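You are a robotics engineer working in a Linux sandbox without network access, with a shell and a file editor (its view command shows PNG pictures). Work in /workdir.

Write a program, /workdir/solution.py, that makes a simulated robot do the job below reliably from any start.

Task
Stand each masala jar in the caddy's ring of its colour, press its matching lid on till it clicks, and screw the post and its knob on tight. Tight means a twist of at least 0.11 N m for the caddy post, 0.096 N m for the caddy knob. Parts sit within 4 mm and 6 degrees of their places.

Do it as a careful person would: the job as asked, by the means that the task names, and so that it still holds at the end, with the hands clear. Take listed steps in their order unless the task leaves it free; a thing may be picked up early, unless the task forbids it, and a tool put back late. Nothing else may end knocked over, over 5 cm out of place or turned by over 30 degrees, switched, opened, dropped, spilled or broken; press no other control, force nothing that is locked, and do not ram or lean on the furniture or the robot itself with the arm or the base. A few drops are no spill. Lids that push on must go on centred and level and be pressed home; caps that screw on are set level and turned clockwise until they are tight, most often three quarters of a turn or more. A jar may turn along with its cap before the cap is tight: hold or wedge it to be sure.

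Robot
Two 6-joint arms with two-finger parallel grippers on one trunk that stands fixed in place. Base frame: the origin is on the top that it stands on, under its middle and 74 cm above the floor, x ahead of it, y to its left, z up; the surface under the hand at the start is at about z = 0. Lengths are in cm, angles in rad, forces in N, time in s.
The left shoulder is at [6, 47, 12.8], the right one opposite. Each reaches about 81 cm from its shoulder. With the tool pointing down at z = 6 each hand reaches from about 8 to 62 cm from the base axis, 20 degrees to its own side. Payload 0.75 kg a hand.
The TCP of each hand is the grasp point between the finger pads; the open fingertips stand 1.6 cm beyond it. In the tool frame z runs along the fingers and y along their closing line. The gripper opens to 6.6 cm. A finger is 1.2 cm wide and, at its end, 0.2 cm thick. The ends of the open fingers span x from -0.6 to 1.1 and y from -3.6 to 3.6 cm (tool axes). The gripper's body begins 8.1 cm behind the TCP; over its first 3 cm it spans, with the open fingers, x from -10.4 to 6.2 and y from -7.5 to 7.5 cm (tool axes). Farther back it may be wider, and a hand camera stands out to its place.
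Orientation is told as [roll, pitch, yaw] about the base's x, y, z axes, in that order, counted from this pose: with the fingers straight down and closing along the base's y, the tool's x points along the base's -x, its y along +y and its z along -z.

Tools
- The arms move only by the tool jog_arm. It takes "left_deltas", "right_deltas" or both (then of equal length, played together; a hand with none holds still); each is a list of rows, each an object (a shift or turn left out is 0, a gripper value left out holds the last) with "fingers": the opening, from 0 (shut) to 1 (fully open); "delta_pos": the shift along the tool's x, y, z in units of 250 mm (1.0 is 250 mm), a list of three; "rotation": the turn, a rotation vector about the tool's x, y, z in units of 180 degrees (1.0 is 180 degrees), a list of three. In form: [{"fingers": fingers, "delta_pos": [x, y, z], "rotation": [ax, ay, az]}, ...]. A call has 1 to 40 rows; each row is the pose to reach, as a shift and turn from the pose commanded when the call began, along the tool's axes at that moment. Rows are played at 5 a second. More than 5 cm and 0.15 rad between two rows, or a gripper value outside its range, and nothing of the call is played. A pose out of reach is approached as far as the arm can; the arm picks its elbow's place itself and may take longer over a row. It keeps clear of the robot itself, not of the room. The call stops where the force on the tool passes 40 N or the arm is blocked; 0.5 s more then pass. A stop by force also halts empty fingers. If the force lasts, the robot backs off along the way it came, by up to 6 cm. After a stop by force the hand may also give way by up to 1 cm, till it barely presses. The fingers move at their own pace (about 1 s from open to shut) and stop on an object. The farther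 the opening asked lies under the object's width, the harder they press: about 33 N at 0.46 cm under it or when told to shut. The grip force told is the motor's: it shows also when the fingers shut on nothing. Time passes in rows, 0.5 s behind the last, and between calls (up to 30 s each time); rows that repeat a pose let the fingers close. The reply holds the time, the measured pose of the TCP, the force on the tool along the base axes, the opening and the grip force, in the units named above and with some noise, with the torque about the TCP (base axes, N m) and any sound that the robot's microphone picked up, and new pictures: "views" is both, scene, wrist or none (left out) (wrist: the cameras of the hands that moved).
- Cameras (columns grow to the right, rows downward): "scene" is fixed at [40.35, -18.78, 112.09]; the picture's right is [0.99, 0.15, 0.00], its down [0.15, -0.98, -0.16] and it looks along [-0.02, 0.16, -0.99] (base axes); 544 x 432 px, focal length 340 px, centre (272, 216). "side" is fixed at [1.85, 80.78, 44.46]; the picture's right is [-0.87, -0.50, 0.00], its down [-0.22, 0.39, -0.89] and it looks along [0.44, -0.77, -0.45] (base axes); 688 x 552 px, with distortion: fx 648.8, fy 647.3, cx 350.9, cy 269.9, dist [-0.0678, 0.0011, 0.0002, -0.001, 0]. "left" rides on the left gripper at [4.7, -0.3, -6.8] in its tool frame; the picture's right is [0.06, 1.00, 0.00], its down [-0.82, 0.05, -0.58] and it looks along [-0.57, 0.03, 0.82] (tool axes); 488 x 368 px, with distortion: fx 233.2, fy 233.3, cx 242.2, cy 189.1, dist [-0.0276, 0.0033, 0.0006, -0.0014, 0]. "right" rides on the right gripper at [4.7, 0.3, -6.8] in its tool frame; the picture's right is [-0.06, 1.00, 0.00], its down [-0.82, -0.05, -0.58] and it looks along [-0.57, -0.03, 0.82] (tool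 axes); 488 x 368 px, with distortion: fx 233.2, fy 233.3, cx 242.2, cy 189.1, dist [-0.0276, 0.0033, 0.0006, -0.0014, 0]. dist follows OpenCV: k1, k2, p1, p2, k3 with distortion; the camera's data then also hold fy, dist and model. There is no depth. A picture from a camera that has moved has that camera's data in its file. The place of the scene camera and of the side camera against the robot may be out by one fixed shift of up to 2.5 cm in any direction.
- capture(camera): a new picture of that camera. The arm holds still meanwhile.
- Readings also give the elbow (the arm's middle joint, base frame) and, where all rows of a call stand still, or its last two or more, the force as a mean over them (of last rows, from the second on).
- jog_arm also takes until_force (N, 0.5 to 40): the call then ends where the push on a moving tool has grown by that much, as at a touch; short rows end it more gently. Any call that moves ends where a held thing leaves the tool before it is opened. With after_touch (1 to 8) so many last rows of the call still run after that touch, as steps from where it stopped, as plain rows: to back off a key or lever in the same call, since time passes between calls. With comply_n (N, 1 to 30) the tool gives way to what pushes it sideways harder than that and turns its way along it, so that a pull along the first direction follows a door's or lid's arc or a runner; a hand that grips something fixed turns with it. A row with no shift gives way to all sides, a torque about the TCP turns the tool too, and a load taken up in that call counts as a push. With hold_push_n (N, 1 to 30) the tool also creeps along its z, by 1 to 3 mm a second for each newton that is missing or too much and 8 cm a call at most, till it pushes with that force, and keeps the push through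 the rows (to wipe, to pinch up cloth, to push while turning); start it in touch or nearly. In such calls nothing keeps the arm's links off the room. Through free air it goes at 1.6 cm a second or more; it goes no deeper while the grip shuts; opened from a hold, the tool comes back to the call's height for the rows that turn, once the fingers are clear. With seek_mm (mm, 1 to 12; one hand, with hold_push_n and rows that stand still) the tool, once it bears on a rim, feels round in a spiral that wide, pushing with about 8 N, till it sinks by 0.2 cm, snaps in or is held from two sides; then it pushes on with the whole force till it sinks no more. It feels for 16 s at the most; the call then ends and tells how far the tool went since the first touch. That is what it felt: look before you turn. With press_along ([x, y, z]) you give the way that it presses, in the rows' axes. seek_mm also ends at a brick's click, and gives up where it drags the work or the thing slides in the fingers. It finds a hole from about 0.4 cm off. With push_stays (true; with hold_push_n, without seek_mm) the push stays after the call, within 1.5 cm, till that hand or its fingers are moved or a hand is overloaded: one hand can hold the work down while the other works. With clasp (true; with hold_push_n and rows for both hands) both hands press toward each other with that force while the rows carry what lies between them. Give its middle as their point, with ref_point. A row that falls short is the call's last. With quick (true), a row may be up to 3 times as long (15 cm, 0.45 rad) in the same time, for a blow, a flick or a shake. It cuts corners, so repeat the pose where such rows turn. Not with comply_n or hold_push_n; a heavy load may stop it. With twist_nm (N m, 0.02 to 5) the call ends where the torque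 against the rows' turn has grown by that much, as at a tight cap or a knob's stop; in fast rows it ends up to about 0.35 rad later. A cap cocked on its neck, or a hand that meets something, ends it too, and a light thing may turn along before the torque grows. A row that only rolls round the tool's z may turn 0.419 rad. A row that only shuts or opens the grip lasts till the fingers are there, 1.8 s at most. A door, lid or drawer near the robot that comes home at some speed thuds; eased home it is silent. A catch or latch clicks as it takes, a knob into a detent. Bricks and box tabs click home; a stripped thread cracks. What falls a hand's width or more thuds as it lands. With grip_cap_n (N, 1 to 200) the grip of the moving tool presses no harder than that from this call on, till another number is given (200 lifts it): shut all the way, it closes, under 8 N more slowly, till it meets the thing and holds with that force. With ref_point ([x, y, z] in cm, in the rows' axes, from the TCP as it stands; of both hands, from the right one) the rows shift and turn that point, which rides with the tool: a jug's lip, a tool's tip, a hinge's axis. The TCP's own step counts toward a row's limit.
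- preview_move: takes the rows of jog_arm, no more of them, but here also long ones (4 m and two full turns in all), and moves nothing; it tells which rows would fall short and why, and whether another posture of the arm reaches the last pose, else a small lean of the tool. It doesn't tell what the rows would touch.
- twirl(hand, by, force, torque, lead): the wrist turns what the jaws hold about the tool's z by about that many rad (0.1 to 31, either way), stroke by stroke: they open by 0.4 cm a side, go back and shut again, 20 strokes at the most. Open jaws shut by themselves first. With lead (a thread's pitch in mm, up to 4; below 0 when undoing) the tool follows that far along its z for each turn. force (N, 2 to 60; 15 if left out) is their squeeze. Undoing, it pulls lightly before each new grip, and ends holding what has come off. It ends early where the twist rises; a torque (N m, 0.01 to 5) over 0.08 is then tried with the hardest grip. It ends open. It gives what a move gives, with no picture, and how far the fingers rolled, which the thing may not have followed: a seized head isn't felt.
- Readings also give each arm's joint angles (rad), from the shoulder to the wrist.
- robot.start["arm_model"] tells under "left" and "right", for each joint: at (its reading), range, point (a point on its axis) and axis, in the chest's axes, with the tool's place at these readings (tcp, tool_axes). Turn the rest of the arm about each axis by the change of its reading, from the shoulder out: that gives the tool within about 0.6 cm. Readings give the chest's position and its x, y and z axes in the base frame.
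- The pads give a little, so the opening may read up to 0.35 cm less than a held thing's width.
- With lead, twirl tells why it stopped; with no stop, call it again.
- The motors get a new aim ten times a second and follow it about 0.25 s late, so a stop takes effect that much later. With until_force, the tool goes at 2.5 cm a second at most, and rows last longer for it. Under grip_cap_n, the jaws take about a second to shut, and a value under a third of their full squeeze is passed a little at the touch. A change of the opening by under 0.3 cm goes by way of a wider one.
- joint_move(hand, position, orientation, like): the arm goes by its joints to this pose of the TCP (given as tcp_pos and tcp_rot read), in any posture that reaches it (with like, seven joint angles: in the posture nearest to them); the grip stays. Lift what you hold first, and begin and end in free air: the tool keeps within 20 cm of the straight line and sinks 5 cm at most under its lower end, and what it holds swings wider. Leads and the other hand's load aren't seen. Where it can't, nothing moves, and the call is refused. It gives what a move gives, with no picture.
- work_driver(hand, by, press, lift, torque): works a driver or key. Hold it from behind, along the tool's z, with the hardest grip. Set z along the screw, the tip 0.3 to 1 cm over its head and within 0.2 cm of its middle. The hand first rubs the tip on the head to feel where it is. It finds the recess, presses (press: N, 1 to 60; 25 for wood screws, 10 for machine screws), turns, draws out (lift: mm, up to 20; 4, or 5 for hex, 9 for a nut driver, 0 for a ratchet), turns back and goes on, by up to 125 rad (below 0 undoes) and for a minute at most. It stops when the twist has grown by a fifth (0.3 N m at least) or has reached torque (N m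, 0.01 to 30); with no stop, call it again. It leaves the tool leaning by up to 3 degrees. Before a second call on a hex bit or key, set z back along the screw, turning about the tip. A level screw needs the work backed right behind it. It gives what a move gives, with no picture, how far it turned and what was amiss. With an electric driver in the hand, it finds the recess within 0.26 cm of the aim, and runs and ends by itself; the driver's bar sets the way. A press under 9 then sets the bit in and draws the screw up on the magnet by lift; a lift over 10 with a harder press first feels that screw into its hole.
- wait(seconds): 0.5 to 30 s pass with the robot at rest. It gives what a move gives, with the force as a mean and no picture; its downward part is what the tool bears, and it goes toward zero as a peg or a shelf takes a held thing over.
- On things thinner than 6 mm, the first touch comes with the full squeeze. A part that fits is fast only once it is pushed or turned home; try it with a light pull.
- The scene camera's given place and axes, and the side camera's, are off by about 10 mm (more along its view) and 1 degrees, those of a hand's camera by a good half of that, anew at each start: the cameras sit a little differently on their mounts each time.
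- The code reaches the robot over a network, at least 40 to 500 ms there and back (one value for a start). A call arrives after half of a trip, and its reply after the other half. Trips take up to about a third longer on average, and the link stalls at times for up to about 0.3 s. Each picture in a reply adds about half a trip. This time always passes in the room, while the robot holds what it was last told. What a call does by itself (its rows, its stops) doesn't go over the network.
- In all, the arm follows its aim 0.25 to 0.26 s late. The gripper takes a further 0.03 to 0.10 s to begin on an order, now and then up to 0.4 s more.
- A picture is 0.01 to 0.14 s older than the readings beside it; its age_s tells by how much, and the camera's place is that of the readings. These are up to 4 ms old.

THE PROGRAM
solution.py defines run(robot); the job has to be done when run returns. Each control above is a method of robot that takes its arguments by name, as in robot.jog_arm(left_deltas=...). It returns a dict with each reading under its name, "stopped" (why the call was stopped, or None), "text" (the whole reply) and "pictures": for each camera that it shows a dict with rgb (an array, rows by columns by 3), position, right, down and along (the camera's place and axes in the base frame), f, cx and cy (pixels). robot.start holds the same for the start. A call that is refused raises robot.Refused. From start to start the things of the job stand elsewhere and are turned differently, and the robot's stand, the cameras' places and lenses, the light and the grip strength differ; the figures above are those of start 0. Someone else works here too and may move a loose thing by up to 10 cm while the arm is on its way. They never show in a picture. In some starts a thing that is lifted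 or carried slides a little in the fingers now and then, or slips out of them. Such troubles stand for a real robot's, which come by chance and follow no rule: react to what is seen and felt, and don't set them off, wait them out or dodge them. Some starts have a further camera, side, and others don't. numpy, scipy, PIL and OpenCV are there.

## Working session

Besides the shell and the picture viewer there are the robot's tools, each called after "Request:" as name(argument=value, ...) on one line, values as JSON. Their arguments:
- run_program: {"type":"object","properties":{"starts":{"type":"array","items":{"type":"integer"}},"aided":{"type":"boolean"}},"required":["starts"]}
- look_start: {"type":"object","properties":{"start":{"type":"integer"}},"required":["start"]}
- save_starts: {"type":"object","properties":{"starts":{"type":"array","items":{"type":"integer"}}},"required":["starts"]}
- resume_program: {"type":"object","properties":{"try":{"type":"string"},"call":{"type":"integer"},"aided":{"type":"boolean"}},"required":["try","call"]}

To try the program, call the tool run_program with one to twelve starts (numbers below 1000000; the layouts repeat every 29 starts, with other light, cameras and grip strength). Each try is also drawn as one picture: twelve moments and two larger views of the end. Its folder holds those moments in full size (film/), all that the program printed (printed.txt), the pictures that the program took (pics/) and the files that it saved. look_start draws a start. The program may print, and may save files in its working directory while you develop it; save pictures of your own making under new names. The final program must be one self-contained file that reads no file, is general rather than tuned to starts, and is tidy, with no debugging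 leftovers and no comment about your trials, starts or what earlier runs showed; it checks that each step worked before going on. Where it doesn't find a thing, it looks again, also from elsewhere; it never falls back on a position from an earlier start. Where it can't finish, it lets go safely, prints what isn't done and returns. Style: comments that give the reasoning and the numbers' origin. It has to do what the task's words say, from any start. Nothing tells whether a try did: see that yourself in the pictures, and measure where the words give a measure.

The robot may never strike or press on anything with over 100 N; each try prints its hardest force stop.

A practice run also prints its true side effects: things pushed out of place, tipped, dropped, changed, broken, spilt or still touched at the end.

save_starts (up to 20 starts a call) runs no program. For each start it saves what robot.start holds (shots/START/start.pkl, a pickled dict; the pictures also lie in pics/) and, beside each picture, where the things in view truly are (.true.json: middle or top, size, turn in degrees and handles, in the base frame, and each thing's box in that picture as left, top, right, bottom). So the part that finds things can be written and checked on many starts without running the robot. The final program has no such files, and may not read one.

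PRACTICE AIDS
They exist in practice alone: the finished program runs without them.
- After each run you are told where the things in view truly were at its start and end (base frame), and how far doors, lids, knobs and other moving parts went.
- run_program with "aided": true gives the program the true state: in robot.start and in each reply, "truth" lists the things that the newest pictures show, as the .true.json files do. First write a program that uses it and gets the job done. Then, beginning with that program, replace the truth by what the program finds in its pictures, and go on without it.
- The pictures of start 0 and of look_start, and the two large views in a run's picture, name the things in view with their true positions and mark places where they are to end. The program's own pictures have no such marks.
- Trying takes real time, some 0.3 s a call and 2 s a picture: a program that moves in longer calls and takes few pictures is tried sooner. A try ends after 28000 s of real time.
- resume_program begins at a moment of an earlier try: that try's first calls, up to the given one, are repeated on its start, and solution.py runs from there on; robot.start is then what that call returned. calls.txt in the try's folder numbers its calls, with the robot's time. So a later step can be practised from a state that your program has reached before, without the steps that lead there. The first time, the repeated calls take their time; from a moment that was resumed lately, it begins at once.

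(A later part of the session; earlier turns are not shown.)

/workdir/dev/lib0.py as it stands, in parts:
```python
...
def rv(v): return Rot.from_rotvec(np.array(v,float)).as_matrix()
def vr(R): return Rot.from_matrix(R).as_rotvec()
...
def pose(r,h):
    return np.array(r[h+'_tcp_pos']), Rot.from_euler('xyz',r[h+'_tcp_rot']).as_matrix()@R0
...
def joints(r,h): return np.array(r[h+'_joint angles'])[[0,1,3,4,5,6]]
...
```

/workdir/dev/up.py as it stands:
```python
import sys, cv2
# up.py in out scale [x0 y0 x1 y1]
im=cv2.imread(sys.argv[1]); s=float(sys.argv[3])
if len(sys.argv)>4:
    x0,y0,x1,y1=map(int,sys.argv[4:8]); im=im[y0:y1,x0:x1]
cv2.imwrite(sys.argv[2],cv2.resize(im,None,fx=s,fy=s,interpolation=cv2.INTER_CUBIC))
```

Request:
run_program(starts=[0,1], aided=true)

```text
start 0: the program ran to its end; ended at 71 s after 34 calls; force stops 0; side effects: none; picture: runs/004_start0/film.png
truly, at the start (base frame, cm): spice caddy middle [38.1, 3.8, 1.5], turned -89.0 degrees; masala jar middle [37.1, -17.5, 3.6], turned -90.0 degrees; masala jar middle [46.9, 33.1, 3.6], turned -50.0 degrees; masala jar middle [17.2, 32.2, 3.2], turned -63.0 degrees; masala jar middle [63.5, -38.9, 3.2], turned 54.0 degrees; masala jar middle [65.6, 31.8, 3.2], turned -177.0 degrees; masala jar middle [48.5, -49.0, 3.2], turned 138.0 degrees; masala jar middle [28.9, 37.7, 3.6], turned -28.0 degrees; masala jar middle [44.9, -25.5, 3.6], turned 73.0 degrees; masala jar lid middle [17.0, 21.0, 1.5], turned 1.0 degrees; masala jar lid middle [32.1, -36.3, 1.9], turned 77.0 degrees; masala jar lid middle [19.7, -45.5, 1.5], turned 85.0 degrees; masala jar lid middle [49.0, 45.1, 1.9], turned 18.0 degrees; masala jar lid middle [17.6, -27.6, 1.5], turned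 -98.0 degrees; masala jar lid middle [40.4, 45.7, 1.9], turned 92.0 degrees; masala jar lid middle [36.1, -25.6, 1.9], turned -10.0 degrees
truly, at the end (base frame, cm): spice caddy middle [38.1, 3.8, 1.5], turned -89.0 degrees; masala jar middle [37.1, -17.5, 3.6], turned -90.0 degrees; masala jar middle [46.9, 33.1, 3.6], turned -50.0 degrees; masala jar middle [17.2, 32.2, 3.2], turned -63.0 degrees; masala jar middle [63.5, -38.9, 3.2], turned 54.0 degrees; masala jar middle [65.6, 31.8, 3.2], turned -177.0 degrees; masala jar middle [48.5, -49.0, 3.2], turned 138.0 degrees; masala jar middle [28.9, 37.7, 3.6], turned -28.0 degrees; masala jar middle [44.9, -25.5, 3.6], turned 73.0 degrees; masala jar lid middle [17.0, 21.0, 1.5], turned 1.0 degrees; masala jar lid middle [32.1, -36.3, 1.9], turned 77.0 degrees; masala jar lid middle [19.7, -45.5, 1.5], turned 85.0 degrees; masala jar lid middle [49.0, 45.1, 1.9], turned 18.0 degrees; masala jar lid middle [17.6, -27.6, 1.5], turned -98.0 degrees; masala jar lid middle [40.4, 45.7, 1.9], turned 92.0 degrees; masala jar lid middle [36.1, -25.6, 1.9], turned -10.0 degrees
cal 4 rows 1.8s sim 2.4s real err [-0.07   0.113 -0.22 ] [0.244 0.056 0.041] F [3.4, -4.3, 0.8] w 6.62 None
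left cal 6 rows 2.1s sim 2.9s real err [0.08 0.35 0.18] [-0.046 -0.034 -0.014] F [-3.5, 5.7, -3.3] w 6.62 None
left cal 4 rows 1.8s sim 2.5s real err [-0.034  0.079 -0.78 ] [0.78  0.392 0.182] F [4.4, -5.2, -1.1] w 6.62 None
left cal 4 rows 1.7s sim 2.6s real err [-0.306  0.301 -0.11 ] [ 0.136 -0.087  0.297] F [-4.0, 5.5, -1.9] w 6.62 None
left cal 6 rows 2.1s sim 3.1s real err [-0.141 -0.008  0.13 ] [-0.068  0.092  0.101] F [-2.8, 5.1, -1.9] w 6.62 None
left cal 5 rows 2.0s sim 3.0s real err [ 0.114 -0.097 -0.23 ] [0.506 0.376 0.101] F [-4.2, 4.4, -3.6] w 6.62 None
left cal 5 rows 1.9s sim 2.8s real err [ 0.251 -0.301 -0.68 ] [0.827 0.616 0.101] F [4.3, -7.0, 1.8] w 6.62 None
left  2 rows 1.3s sim 1.6s real err [ 0.314  0.073 -0.94 ] [1.011 0.753 0.101] F [1.0, -0.1, -1.7] w 6.62 None
left park 8 rows 2.4s sim 2.5s real err [ 0.04  0.04 -0.12] [-0.802  0.173 -0.113] F [3.9, 0.5, 1.8] w 6.62 None
right cal 12 rows 3.2s sim 4.3s real err [0.082 0.194 0.15 ] [ 0.207  0.005 -0.072] F [-5.5, -8.2, -4.7] w 6.6 None
right cal 4 rows 1.7s sim 2.9s real err [ 0.063  0.043 -0.11 ] [ 0.145 -0.092 -0.015] F [1.0, 2.3, 3.0] w 6.6 None
right cal 4 rows 1.8s sim 2.5s real err [-0.003  0.031  0.27 ] [ 0.048 -0.031 -0.015] F [-5.1, -7.6, -2.3] w 6.6 None
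unreach -4 -4 16
unreach 0 -4 16
unreach -4 4 16
unreach 0 4 16
right cal 4 rows 1.7s sim 2.6s real err [ 0.173  0.173 -0.76 ] [-0.726  0.46  -0.129] F [3.3, 4.9, -0.6] w 6.6 None
right cal 4 rows 1.7s sim 3.1s real err [ 0.242  0.104 -0.58 ] [-0.678  0.429 -0.015] F [4.6, 7.6, 1.8] w 6.6 None
right cal 4 rows 1.8s sim 2.9s real err [ 0.249  0.145 -0.5  ] [-0.533  0.336  0.1  ] F [3.2, 4.9, 0.7] w 6.6 None
right cal 6 rows 2.4s sim 3.2s real err [ 0.03 -0.12  0.44] [-0.011 -0.124 -0.158] F [-3.5, -6.6, -1.4] w 6.6 None
right cal 4 rows 2.0s sim 2.6s real err [-0.173  0.041 -0.81 ] [-0.969  0.612 -0.015] F [5.1, 6.4, -0.9] w 6.6 None
right cal 4 rows 1.7s sim 2.6s real err [-0.237  0.069  0.44 ] [-0.048  0.031 -0.015] F [-5.8, -8.7, -2.6] w 6.6 None
unreach -3 0 20
unreach -10 0 24
right cal 6 rows 2.1s sim 2.6s real err [ 0.103  0.483 -0.75 ] [-0.545  0.21  -0.243] F [5.7, 9.2, 1.4] w 6.6 None
right  2 rows 1.4s sim 1.3s real err [ 0.012  0.174 -0.71 ] [-0.642  0.272 -0.301] F [-1.1, -0.2, -2.3] w 6.6 None
right park 10 rows 2.8s sim 2.7s real err [0.17 0.07 0.13] [ 0.917  0.112 -0.287] F [3.7, 0.8, 2.0] w 6.6 None

start 1: the program ran to its end; ended at 78 s after 38 calls; force stops 0; side effects: none; picture: runs/004_start1/film.png
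truly, at the start (base frame, cm): spice caddy middle [33.2, -2.3, 1.5], turned -90.0 degrees; masala jar middle [30.8, -23.8, 3.6], turned -78.0 degrees; masala jar middle [42.9, 19.6, 3.6], turned -104.0 degrees; masala jar middle [38.1, 49.3, 3.2], turned 30.0 degrees; masala jar middle [53.4, -31.1, 3.2], turned 50.0 degrees; masala jar middle [41.5, 32.1, 3.6], turned 176.0 degrees; masala jar middle [33.5, -37.1, 3.6], turned 85.0 degrees; masala jar middle [24.4, 22.1, 3.6], turned -51.0 degrees; masala jar middle [41.9, -22.5, 3.6], turned -170.0 degrees; masala jar lid middle [13.1, 32.4, 1.5], turned -167.0 degrees; masala jar lid middle [22.3, -32.0, 1.9], turned -90.0 degrees; masala jar lid middle [8.1, -32.9, 1.5], turned 124.0 degrees; masala jar lid middle [31.5, 36.0, 1.9], turned 24.0 degrees; masala jar lid middle [42.4, -31.5, 1.9], turned 62.0 degrees; masala jar lid middle [22.3, 47.5, 1.5], turned 7.0 degrees; masala jar lid middle [22.3, -22.5, 1.9], turned -90.0 degrees
truly, at the end (base frame, cm): spice caddy middle [33.2, -2.3, 1.5], turned -90.0 degrees; masala jar middle [30.8, -23.8, 3.6], turned -78.0 degrees; masala jar middle [42.9, 19.6, 3.6], turned -104.0 degrees; masala jar middle [38.1, 49.3, 3.2], turned 30.0 degrees; masala jar middle [53.4, -31.1, 3.2], turned 50.0 degrees; masala jar middle [41.5, 32.1, 3.6], turned 176.0 degrees; masala jar middle [33.5, -37.1, 3.6], turned 85.0 degrees; masala jar middle [24.4, 22.1, 3.6], turned -51.0 degrees; masala jar middle [41.9, -22.5, 3.6], turned -170.0 degrees; masala jar lid middle [13.1, 32.4, 1.5], turned -167.0 degrees; masala jar lid middle [22.3, -32.0, 1.9], turned -90.0 degrees; masala jar lid middle [8.1, -32.9, 1.5], turned 124.0 degrees; masala jar lid middle [31.5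, 36.0, 1.9], turned 24.0 degrees; masala jar lid middle [42.4, -31.5, 1.9], turned 62.0 degrees; masala jar lid middle [22.3, 47.5, 1.5], turned 7.0 degrees; masala jar lid middle [22.3, -22.5, 1.9], turned -90.0 degrees
 -1.893  0.1  ] F [3.5, -6.0, 0.3] w 6.59 None
left cal 5 rows 1.9s sim 2.7s real err [ 1.055 -1.815 -1.79 ] [-2.653 -1.596  0.039] F [3.6, -7.2, 0.7] w 6.59 None
left  2 rows 1.3s sim 1.6s real err [ 0.841 -1.406 -2.25 ] [-2.553 -1.54   0.039] F [0.2, -0.1, -2.1] w 6.59 None
left park 10 rows 2.8s sim 2.8s real err [ 0.93 -1.35 -3.64] [-4.585 -2.    -0.195] F [2.3, -0.5, 1.3] w 6.59 None
right cal 11 rows 2.9s sim 4.1s real err [-0.052  0.023  0.01 ] [-0.003 -0.334 -0.295] F [-2.8, -4.5, -3.4] w 6.62 None
right cal 4 rows 1.7s sim 3.1s real err [0.049 0.214 0.49 ] [ 0.437 -0.603 -0.297] F [0.2, 0.2, 1.6] w 6.62 None
right cal 4 rows 1.6s sim 2.7s real err [-0.191 -0.083  0.13 ] [-0.375 -0.174 -0.18 ] F [-2.5, -4.7, -0.3] w 6.62 None
right cal 8 rows 2.4s sim 3.6s real err [ 0.002 -0.034 -1.23 ] [-1.394  0.587 -0.133] F [0.7, 0.9, -3.0] w 6.62 None
right cal 7 rows 2.3s sim 3.7s real err [ 0.143 -0.091  0.09 ] [-0.093 -0.426 -0.352] F [-4.9, -6.8, -1.6] w 6.62 None
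right cal 19 rows 4.6s sim 5.4s real err [ 0.216  0.058 -0.93 ] [-1.262  0.123  0.053] F [4.3, 6.8, 1.1] w 6.62 None
right cal 7 rows 2.3s sim 3.6s real err [ 0.017 -0.049  0.09 ] [-0.233 -0.331  0.45 ] F [-4.5, -7.9, -2.4] w 6.62 None
right cal 13 rows 3.4s sim 4.6s real err [ 0.139  0.144 -0.75 ] [-0.894  0.075 -0.063] F [3.3, 7.1, 1.0] w 6.62 None
right cal 4 rows 1.7s sim 3.1s real err [ 0.138  0.023 -0.63 ] [-0.781  0.15  -0.078] F [3.5, 5.0, 0.6] w 6.62 None
right cal 4 rows 1.7s sim 2.5s real err [ 0.228  0.16  -0.3  ] [-0.67   0.112 -0.087] F [2.2, 3.2, 0.5] w 6.62 None
right cal 6 rows 2.0s sim 2.7s real err [-0.21  0.01  0.  ] [-0.055 -0.421 -0.108] F [-3.9, -5.9, -2.7] w 6.62 None
right cal 4 rows 1.7s sim 2.6s real err [ 0.159  0.127 -0.54 ] [-1.023 -0.03  -0.02 ] F [3.3, 4.9, -0.9] w 6.62 None
right cal 4 rows 1.6s sim 2.3s real err [-0.049 -0.117  0.19 ] [-0.211 -0.46   0.003] F [-3.0, -5.4, -1.1] w 6.62 None
right cal 6 rows 2.1s sim 2.5s real err [-0.041  0.033  0.15 ] [-0.051 -0.304 -0.066] F [-2.2, -4.0, -0.2] w 6.62 None
right cal 5 rows 1.8s sim 2.5s real err [ 0.068  0.163 -0.91 ] [-1.226  0.3    0.057] F [-0.1, -0.1, -2.9] w 6.62 None
right cal 5 rows 1.8s sim 2.4s real err [ 0.079  0.054 -0.69 ] [-0.834  0.173 -0.064] F [4.2, 6.9, 1.1] w 6.62 None
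right  2 rows 1.3s sim 1.2s real err [ 0.178  0.203 -1.02 ] [-1.03   0.292 -0.063] F [0.4, 1.0, -2.7] w 6.62 None
right park 9 rows 2.6s sim 2.4s real err [-0.05 -0.11 -0.18] [ 0.63  -0.172  0.001] F [2.6, -0.3, 0.0] w 6.62 None
```

```bash
cd /workdir; head -22 runs/004_start1/printed.txt; ls -la --time-style=full-iso runs/004_start0/ runs/004_start1/ | grep 'solution\|log'; python3 - <<'E'
import cv2, numpy as np,glob
fs=sorted(glob.glob('runs/004_start0/pics/*_left.png'))[1:17]
ims=[cv2.imread(f) for f in fs]
while len(ims)<16: ims.append(0*ims[0])
cv2.imwrite('tmp/a.png',cv2.resize(np.vstack([np.hstack(ims[i:i+4]) for i in range(0,16,4)]),None,fx=.8,fy=.8,interpolation=cv2.INTER_AREA))
E
```

```text
left park 9 rows 2.6s sim 3.3s real err [ 0.18 -0.17 -0.35] [-1.089  0.116 -0.113] F [3.7, -0.2, 1.5] w 6.59 None
right park 6 rows 1.9s sim 2.6s real err [ 0.11  0.08 -0.17] [ 0.401  0.171 -0.115] F [4.1, 0.0, 1.2] w 6.62 None
left cal 12 rows 3.8s sim 4.7s real err [-0.239  0.184  0.09 ] [-0.095 -0.183 -0.078] F [-2.1, 5.8, -3.2] w 6.59 None
left cal 4 rows 1.7s sim 2.6s real err [-0.145  0.095  0.4  ] [-0.296 -0.294 -0.193] F [-0.4, 0.9, 1.2] w 6.59 None
left cal 4 rows 1.6s sim 3.0s real err [-0.198  0.168  0.12 ] [ 0.407  0.093 -0.079] F [-3.7, 6.2, 0.0] w 6.59 None
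left cal 8 rows 2.5s sim 3.2s real err [ 0.165  0.13  -0.03 ] [ 0.161 -0.281 -0.021] F [-3.7, 7.6, -2.7] w 6.59 None
unreach 0 -4 16
left cal 14 rows 3.6s sim 4.8s real err [-0.13  -0.035  0.01 ] [ 0.11  -0.033  0.036] F [-4.5, 6.7, -3.2] w 6.59 None
unreach 0 4 16
left cal 8 rows 2.5s sim 3.3s real err [ 0.155 -0.135 -0.78 ] [0.963 0.272 0.206] F [4.1, -7.6, -0.1] w 6.59 None
left cal 4 rows 1.6s sim 2.3s real err [ 0.121  0.024 -0.56 ] [0.987 0.229 0.277] F [4.4, -5.5, 0.9] w 6.59 None
left cal 4 rows 1.7s sim 2.3s real err [ 0.023  0.082 -0.22 ] [ 0.35   0.078 -0.024] F [2.4, -5.1, 0.0] w 6.59 None
left cal 6 rows 2.0s sim 2.9s real err [-0.07  0.15  0.2 ] [-0.151 -0.083 -0.193] F [-3.8, 7.6, -3.4] w 6.59 None
left cal 4 rows 1.7s sim 2.6s real err [ 0.162 -0.012 -0.88 ] [1.077 0.42  0.002] F [3.7, -5.5, -1.8] w 6.59 None
left cal 4 rows 1.7s sim 2.5s real err [-0.012  0.232  0.07 ] [ 0.222 -0.165  0.001] F [-3.6, 7.1, -1.2] w 6.59 None
left cal 6 rows 2.0s sim 2.9s real err [0.099 0.043 0.23 ] [ 0.039 -0.306  0.208] F [-3.9, 8.5, -4.0] w 6.59 None
left cal 5 rows 1.5s sim 2.3s real err [ 0.921 -1.496 -1.86 ] [-2.619 -1.893  0.1  ] F [3.5, -6.0, 0.3] w 6.59 None
left cal 5 rows 1.9s sim 2.7s real err [ 1.055 -1.815 -1.79 ] [-2.653 -1.596  0.039] F [3.6, -7.2, 0.7] w 6.59 None
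left  2 rows 1.3s sim 1.6s real err [ 0.841 -1.406 -2.25 ] [-2.553 -1.54   0.039] F [0.2, -0.1, -2.1] w 6.59 None
left park 10 rows 2.8s sim 2.8s real err [ 0.93 -1.35 -3.64] [-4.585 -2.    -0.195] F [2.3, -0.5, 1.3] w 6.59 None
right cal 11 rows 2.9s sim 4.1s real err [-0.052  0.023  0.01 ] [-0.003 -0.334 -0.295] F [-2.8, -4.5, -3.4] w 6.62 None
right cal 4 rows 1.7s sim 3.1s real err [0.049 0.214 0.49 ] [ 0.437 -0.603 -0.297] F [0.2, 0.2, 1.6] w 6.62 None
-rw-r--r-- 1 agent agent 18941066 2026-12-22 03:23:08.056468233 +0000 log.pkl
-rw-r--r-- 1 agent agent     1140 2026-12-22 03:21:29.587366985 +0000 solution.py
-rw-r--r-- 1 agent agent 21116024 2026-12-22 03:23:21.048468854 +0000 log.pkl
-rw-r--r-- 1 agent agent     1140 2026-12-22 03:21:29.296738362 +0000 solution.py
```

View /workdir/tmp/a.png

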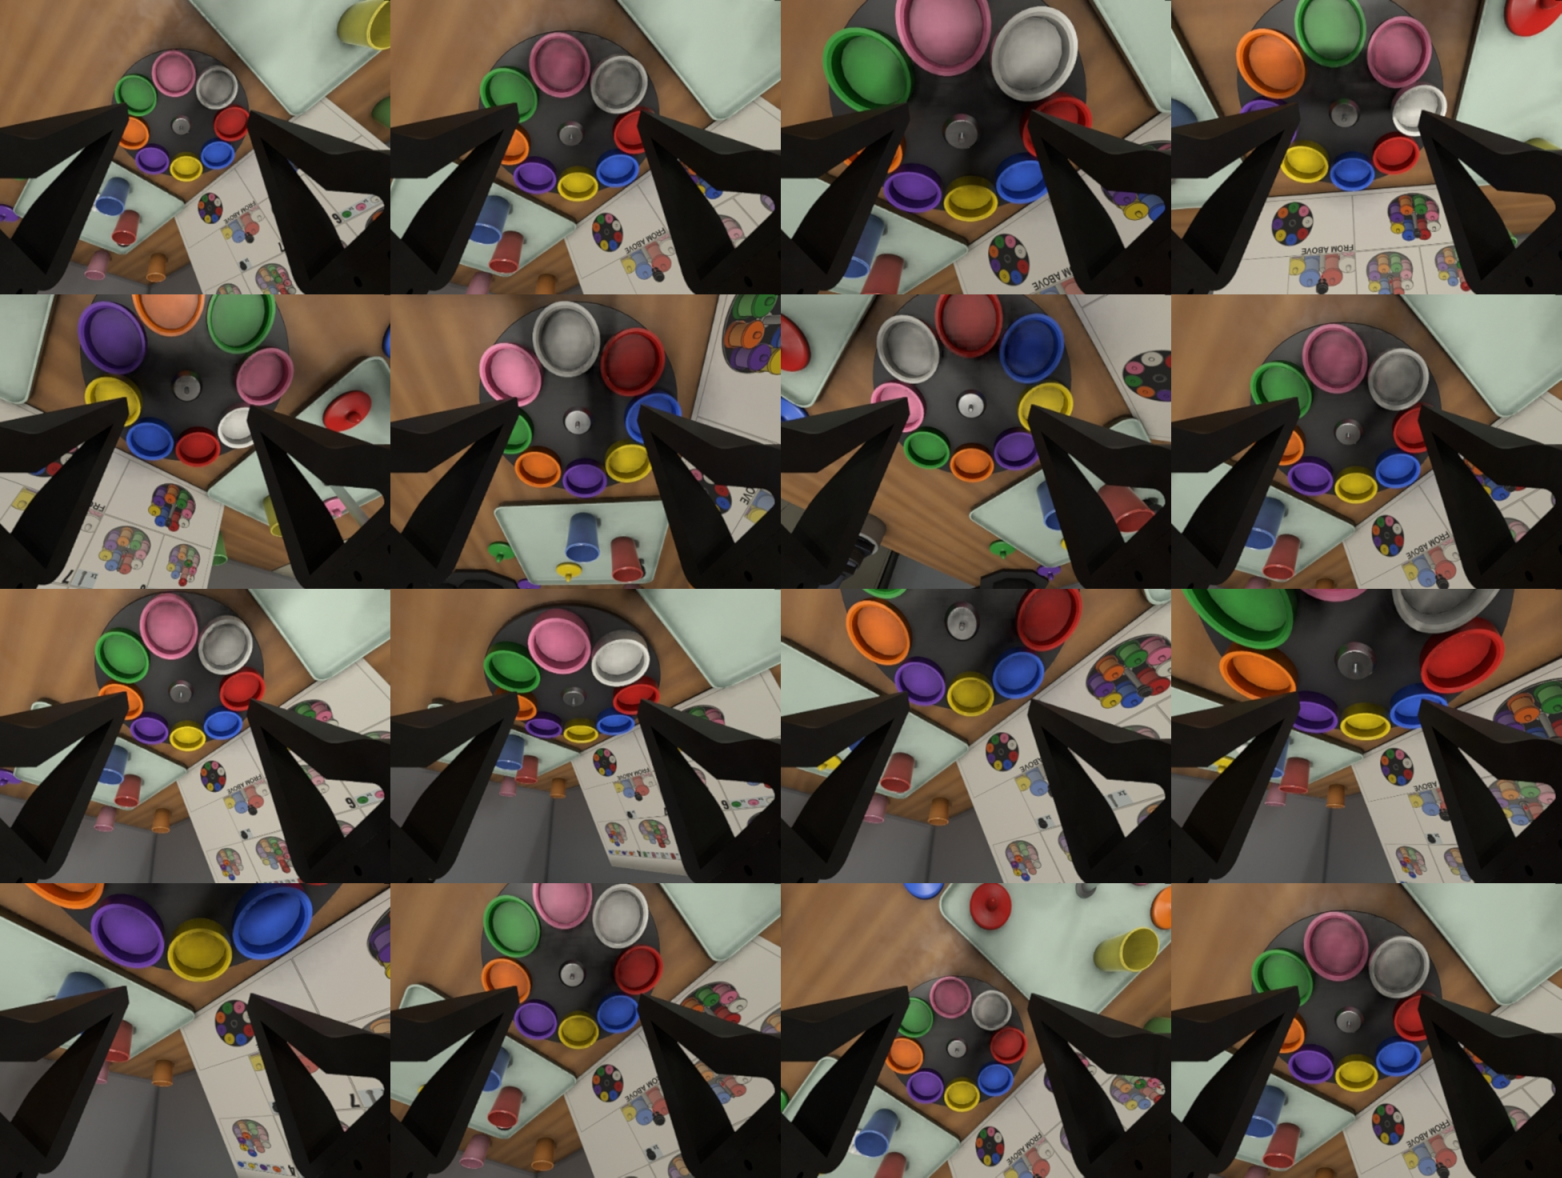

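```bash
cd /workdir; ls runs/004_start0/pics/*_left.png | tr '\n' ' '; f=$(ls runs/004_start0/pics/*_left.png | sed -n 13p); g=$(ls runs/004_start0/pics/*_left.png | sed -n 4p);  python3 dev/up.py $f tmp/a.png 4 60 0 440 200; python3 dev/up.py $g tmp/b.png 4 40 0 420 290
```

```text
runs/004_start0/pics/000_left.png runs/004_start0/pics/005_left.png runs/004_start0/pics/006_left.png runs/004_start0/pics/008_left.png runs/004_start0/pics/009_left.png runs/004_start0/pics/010_left.png runs/004_start0/pics/012_left.png runs/004_start0/pics/013_left.png runs/004_start0/pics/015_left.png runs/004_start0/pics/016_left.png runs/004_start0/pics/017_left.png runs/004_start0/pics/019_left.png runs/004_start0/pics/020_left.png runs/004_start0/pics/021_left.png runs/004_start0/pics/023_left.png runs/004_start0/pics/024_left.png runs/004_start0/pics/025_left.png 
```

View /workdir/tmp/a.png

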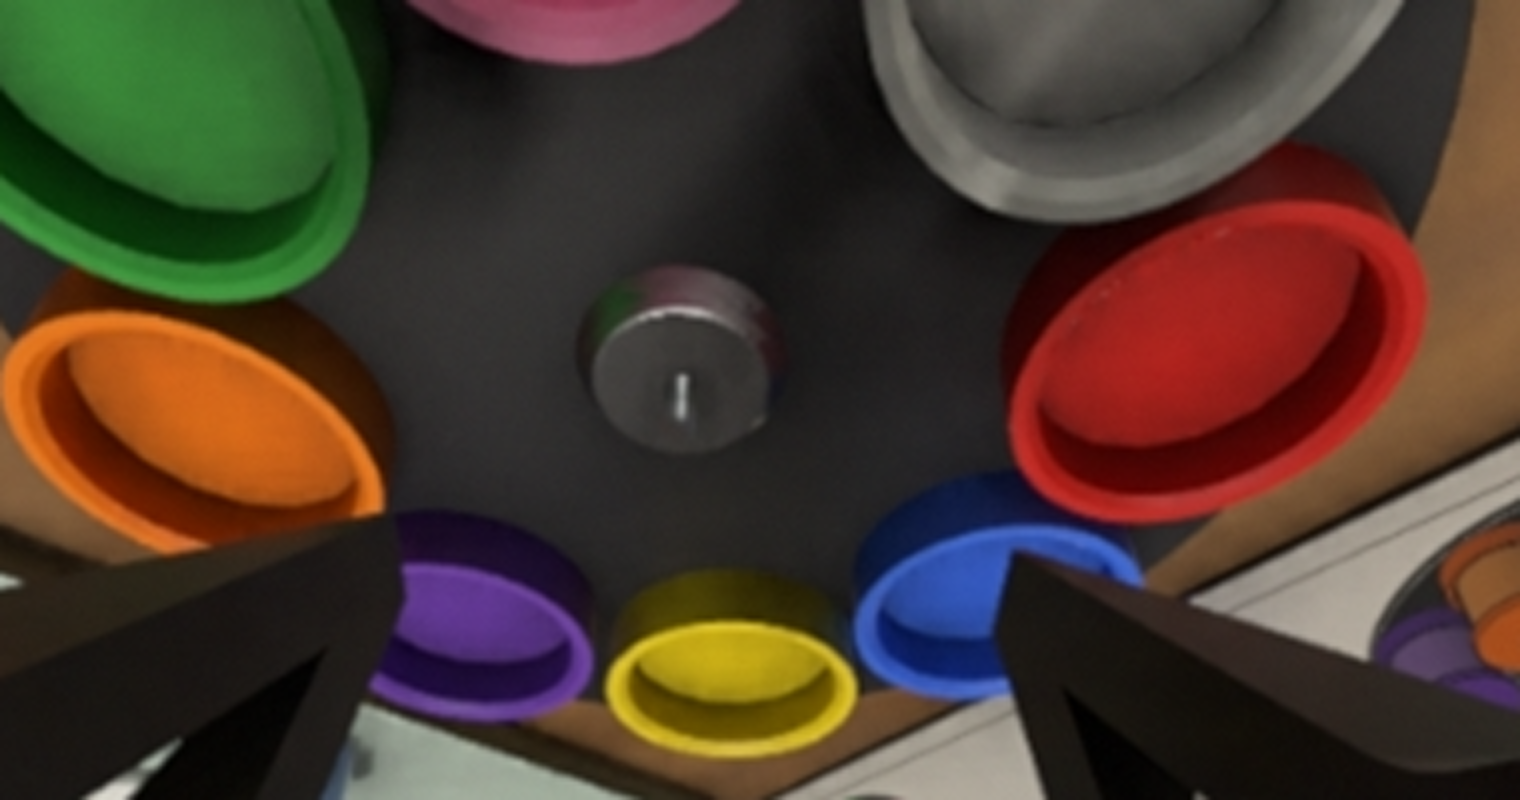

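View /workdir/tmp/b.png

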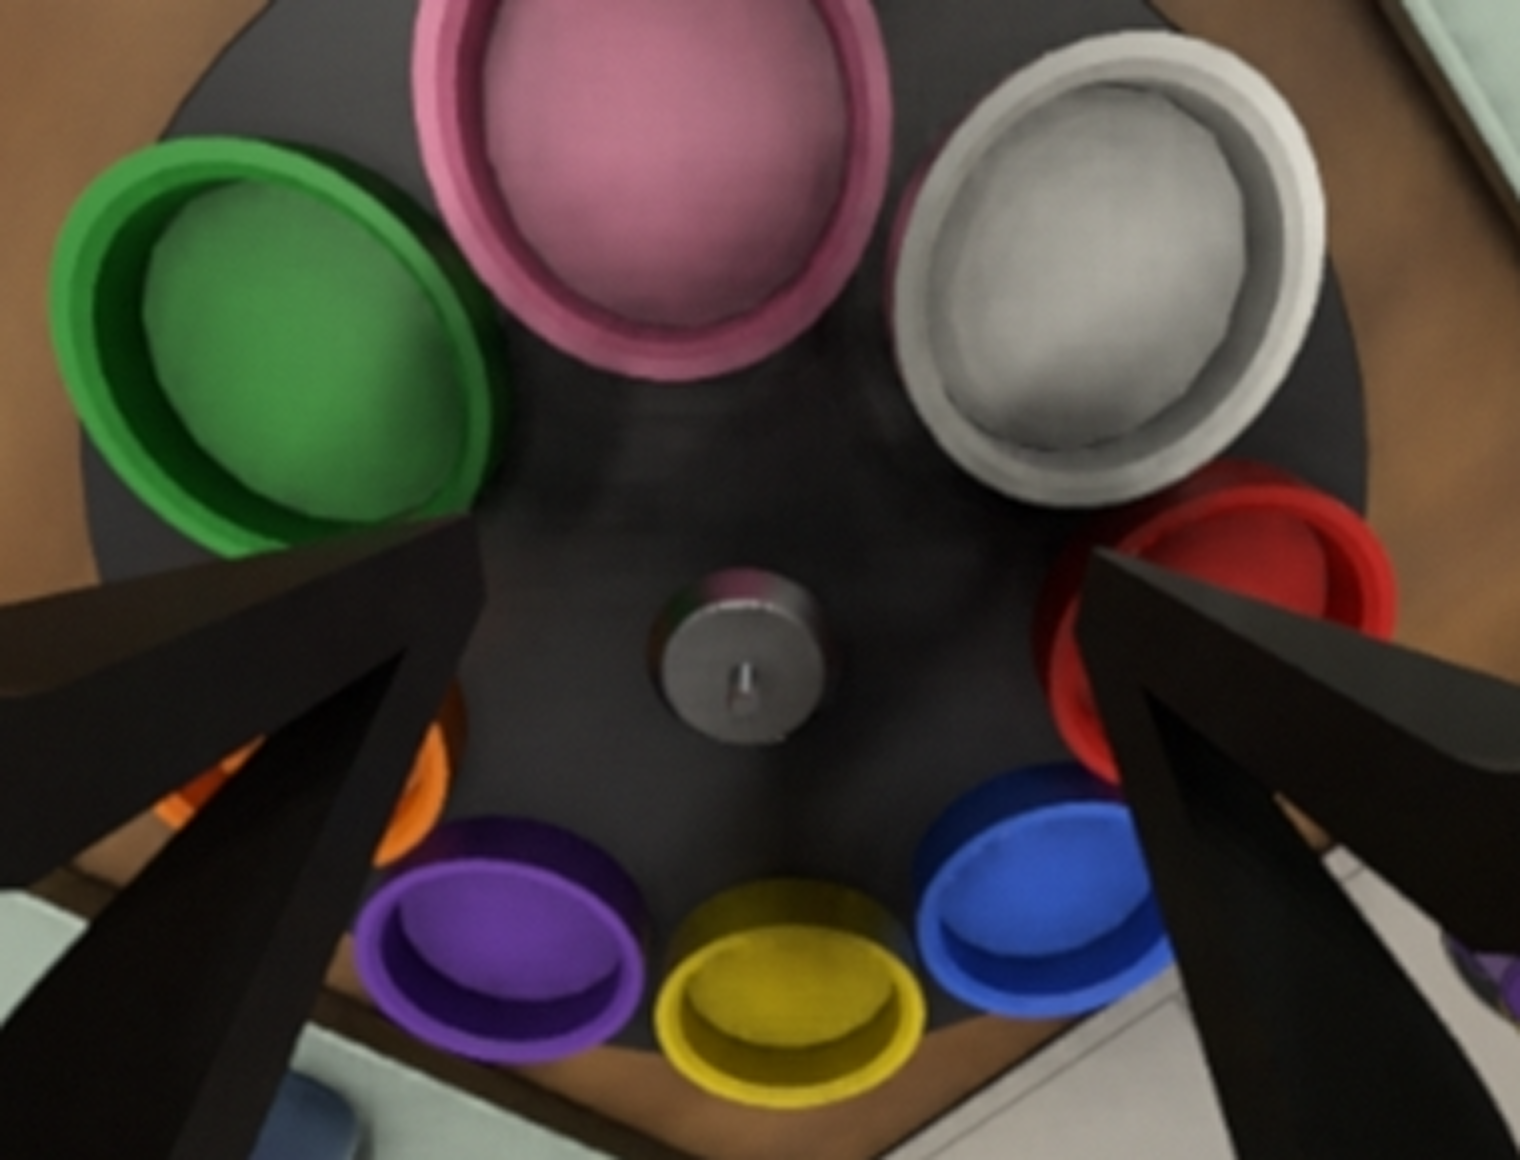

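```bash
cd /workdir; cat > dev/vis0.py <<'E'
from lib0 import *
import cv2
from scipy.optimize import least_squares
class Cam:
    def __init__(s,d):
        s.p=np.array(d['position'],float); R=np.array([d['right'],d['down'],d['along']],float).T
        u,_,v=np.linalg.svd(R); s.R=u@v
        s.f=np.array([d['f'],d.get('fy',d['f'])]); s.c=np.array([d['cx'],d['cy']]); s.k=np.array(d.get('dist',[0]*5),float)
        s.rgb=d['rgb']; s.im=s.rgb.astype(np.float32)
    def moved(s,R,p):
        import copy; c=copy.copy(s); c.R=R; c.p=p; return c
    def pc(s,X):
        z=np.maximum(X[...,2],1e-3); x=X[...,0]/z; y=X[...,1]/z; r2=np.minimum(x*x+y*y,4); k1,k2,p1,p2,k3=s.k
        g=1+r2*(k1+r2*k2)
        return np.stack([x*g+2*p1*x*y+p2*(r2+2*x*x),y*g+p1*(r2+2*y*y)+2*p2*x*y],-1)*s.f+s.c-OFFPX
    def proj(s,P): return s.pc((np.asarray(P,float)-s.p)@s.R)
    def ray(s,uv):
        K=np.array([[s.f[0],0,s.c[0]-OFFPX],[0,s.f[1],s.c[1]-OFFPX],[0,0,1]])
        n=cv2.undistortPoints(np.array(uv,float).reshape(-1,1,2),K,s.k).reshape(-1,2)
        return np.c_[n,np.ones(len(n))]@s.R.T
    def onz(s,uv,z):
        d=s.ray(uv); return s.p+d*((z-s.p[2])/d[:,2:])
    def sample(s,uv,im=None):
        im=s.im if im is None else im
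        return cv2.remap(im,uv[...,0].astype(np.float32),uv[...,1].astype(np.float32),cv2.INTER_LINEAR,borderMode=cv2.BORDER_REPLICATE)
OFFPX=0.5
def circle(c,r,n=48,a0=0,a1=2*np.pi):
    a=np.linspace(a0,a1,n,endpoint=False); return np.array(c)+r*np.c_[np.cos(a),np.sin(a),0*a], np.c_[-np.sin(a),np.cos(a),0*a]
def normals(cam,P,T):
    uv=cam.proj(P); t=cam.proj(P+T*.02)-uv; t/=np.linalg.norm(t,axis=1,keepdims=True)+1e-9
    return uv,np.c_[t[:,1],-t[:,0]]
def edges(cam,uv,n,w,thr=6):
    s=np.arange(-w-1,w+1.01,.5); prof=cam.sample(uv[:,None]+n[:,None]*s[None,:,None])
    g=np.linalg.norm(prof[:,2:]-prof[:,:-2],axis=2); s=s[1:-1]
    pk=(g[:,1:-1]>=g[:,:-2])&(g[:,1:-1]>g[:,2:])
    sc=np.where(pk,g[:,1:-1]*np.exp(-.5*(s[1:-1]/(.7*w))**2),0); j=sc.argmax(1)+1; i=np.arange(len(uv))
    a,b,c=g[i,j-1],g[i,j],g[i,j+1]; d=s[j]+.25*(a-c)/np.minimum(a-2*b+c,-1e-6)
    H,W=cam.im.shape[:2]
    ok=(sc.max(1)>0)&(b>thr)&(uv[:,0]>3)&(uv[:,0]<W-4)&(uv[:,1]>3)&(uv[:,1]<H-4)
    return d,ok,b
def draw(cam,Ps,S=3,col=(255,255,255),im=None):
    if im is None: im=cv2.resize(cam.rgb[...,::-1].copy(),None,fx=S,fy=S,interpolation=cv2.INTER_CUBIC)
    for u in (cam.proj(Ps)+.5)*S-.5:
        if np.abs(u).max()<1e4: cv2.circle(im,(int(round(u[0]*16)),int(round(u[1]*16))),16,col,-1,cv2.LINE_AA,4)
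    return im
HUES=dict(blue=112,red=0,pink=168,green=60,orange=13,purple=135,yellow=26)
ORDER=['blue','red','white','pink','green','orange','purple','yellow']
E
cat > dev/cal1.py <<'E'
from vis0 import *
def rings(par,c,yaw,n=48):
    Rr,ro,zt=par[:3]; P=[];T=[]
    for i in range(8):
        a=yaw+i*np.pi/4; p,t=circle([c[0]+Rr*np.cos(a),c[1]+Rr*np.sin(a),zt],ro,n); P.append(p);T.append(t)
    return np.vstack(P),np.vstack(T)
def coarse(cam,par,c,yaw):
    g=cv2.GaussianBlur(cam.im,(0,0),1.2); gx=cv2.Sobel(g,-1,1,0)/8; gy=cv2.Sobel(g,-1,0,1)/8
    best=(-1,)
    P,T=rings(par,c,yaw,24)
    for a in np.radians(np.arange(-7,7.1,.5)):
        cs=[cam.moved(cam.R@rv([a,b,0]),cam.p) for b in np.radians(np.arange(-7,7.1,.5))]
        for k in cs:
            uv,n=normals(k,P,T); u=uv[None]
            v=np.minimum(np.linalg.norm(cam.sample(u,gx)[0]*n[:,:1]+cam.sample(u,gy)[0]*n[:,1:],axis=1),15)
            v=v*((uv>0).all(1)&(uv<[487,367]).all(1))
            if v.sum()>best[0]: best=(v.sum(),k)
    return best[1]
def fit(cam,par,c,yaw,ws=(8,6,4,3,2,2)):
    P,T=rings(par,c,yaw)
    for w in ws:
        uv,n=normals(cam,P,T); d,ok,b=edges(cam,uv,n,w,10); q=uv+n*d[:,None]
        def res(x): return ((cam.moved(rv(x[:3])@cam.R,cam.p+x[3:]).proj(P[ok])-q[ok])*n[ok]).sum(1)
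        r=least_squares(res,np.zeros(6),loss='cauchy',f_scale=max(.4,w/5)); x=r.x
        cam=cam.moved(rv(x[:3])@cam.R,cam.p+x[3:])
    return cam,(ok,q,n),r.fun
if __name__=='__main__':
  for run in sys.argv[1:]:
    log=pickle.load(open(run+'/log.pkl','rb')); t=[t for t in log[0]['truth'] if 'caddy' in t['name']][0]; c=t['centre']; yaw=np.radians(t['yaw']+90)
    par=np.array([9.2,3.2,2.4]); V=[]
    for e in log:
        if e['tag']!='cal': continue
        (h,d),=e['pictures'].items(); c0=Cam(d); cam,obs,r=fit(coarse(c0,par,c,yaw),par,c,yaw); V.append([h,e,c0,cam,obs])
    for it in range(3):
        def res(x):
            P,_=rings([par[0],x[0],par[2]],c,yaw); out=[]
            for i,(h,e,c0,cam,(ok,q,n)) in enumerate(V):
                out.append(((cam.proj(P[ok])-q[ok])*n[ok]).sum(1))
            return np.concatenate(out)
        par[1]=least_squares(res,[par[1]],loss='cauchy',f_scale=.5).x[0]; print(par)
        for v in V: v[3],v[4],r=fit(v[3],par,c,yaw,(3,2,2)); v.append(r)
    for i,(h,e,c0,cam,obs,*r) in enumerate(V):
        p,R=pose(e,h); D=cam.R@c0.R.T; pt=cam.p+D@(p-c0.p)
        print(i,h,joints(e,h),'n',len(r[-1]),'med %.2f'%np.median(abs(r[-1])),'rot(tool)',np.degrees(R.T@vr(D)).round(1),'tcp',(pt-p).round(2),'tool',(R.T@(pt-p)).round(2))
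    pickle.dump([(h,{k:v for k,v in e.items() if k!='pictures'},c0.R,c0.p,cam.R,cam.p,np.median(abs(r[-1]))) for h,e,c0,cam,obs,*r in V],open(run+'/cal.pkl','wb'))
    cv2.imwrite('tmp/a.png',draw(V[2][3],rings(par,c,yaw)[0]))
E
cd dev; time python3 -c "
import os,sys; os.chdir('/workdir'); sys.argv=['x','runs/004_start0','runs/004_start1']; sys.path.insert(0,'dev'); exec(open('dev/cal1.py').read())"
```

```text
[9.2   3.234 2.4  ]Traceback (most recent call last):
  File "<string>", line 2, in <module>
    import os,sys; os.chdir('/workdir'); sys.argv=['x','runs/004_start0','runs/004_start1']; sys.path.insert(0,'dev'); exec(open('dev/cal1.py').read())
                                                                                                                       ~~~~^^^^^^^^^^^^^^^^^^^^^^^^^^^^
  File "<string>", line 40, in <module>
    return func(*args, **kwargs)
    vector_fun = VectorFunction(
        fun_wrapped,
    ...<6 lines>...
        workers=workers
    )
    self._update_fun()
    ~~~~~~~~~~~~~~~~^^
    self.f = self.fun_wrapped(xp_copy(self.x))
             ~~~~~~~~~~~~~~~~^^^^^^^^^^^^^^^^^
    return np.atleast_1d(self.fun(x))
                         ~~~~~~~~^^^
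    return self.f(x, *self.args, **self.kwargs)
           ~~~~~~^^^^^^^^^^^^^^^^^^^^^^^^^^^^^^
  File "<string>", line 37, in res
ValueError: too many values to unpack (expected 5)

real	0m8.042s
user	0m6.590s
sys	0m0.302s
```

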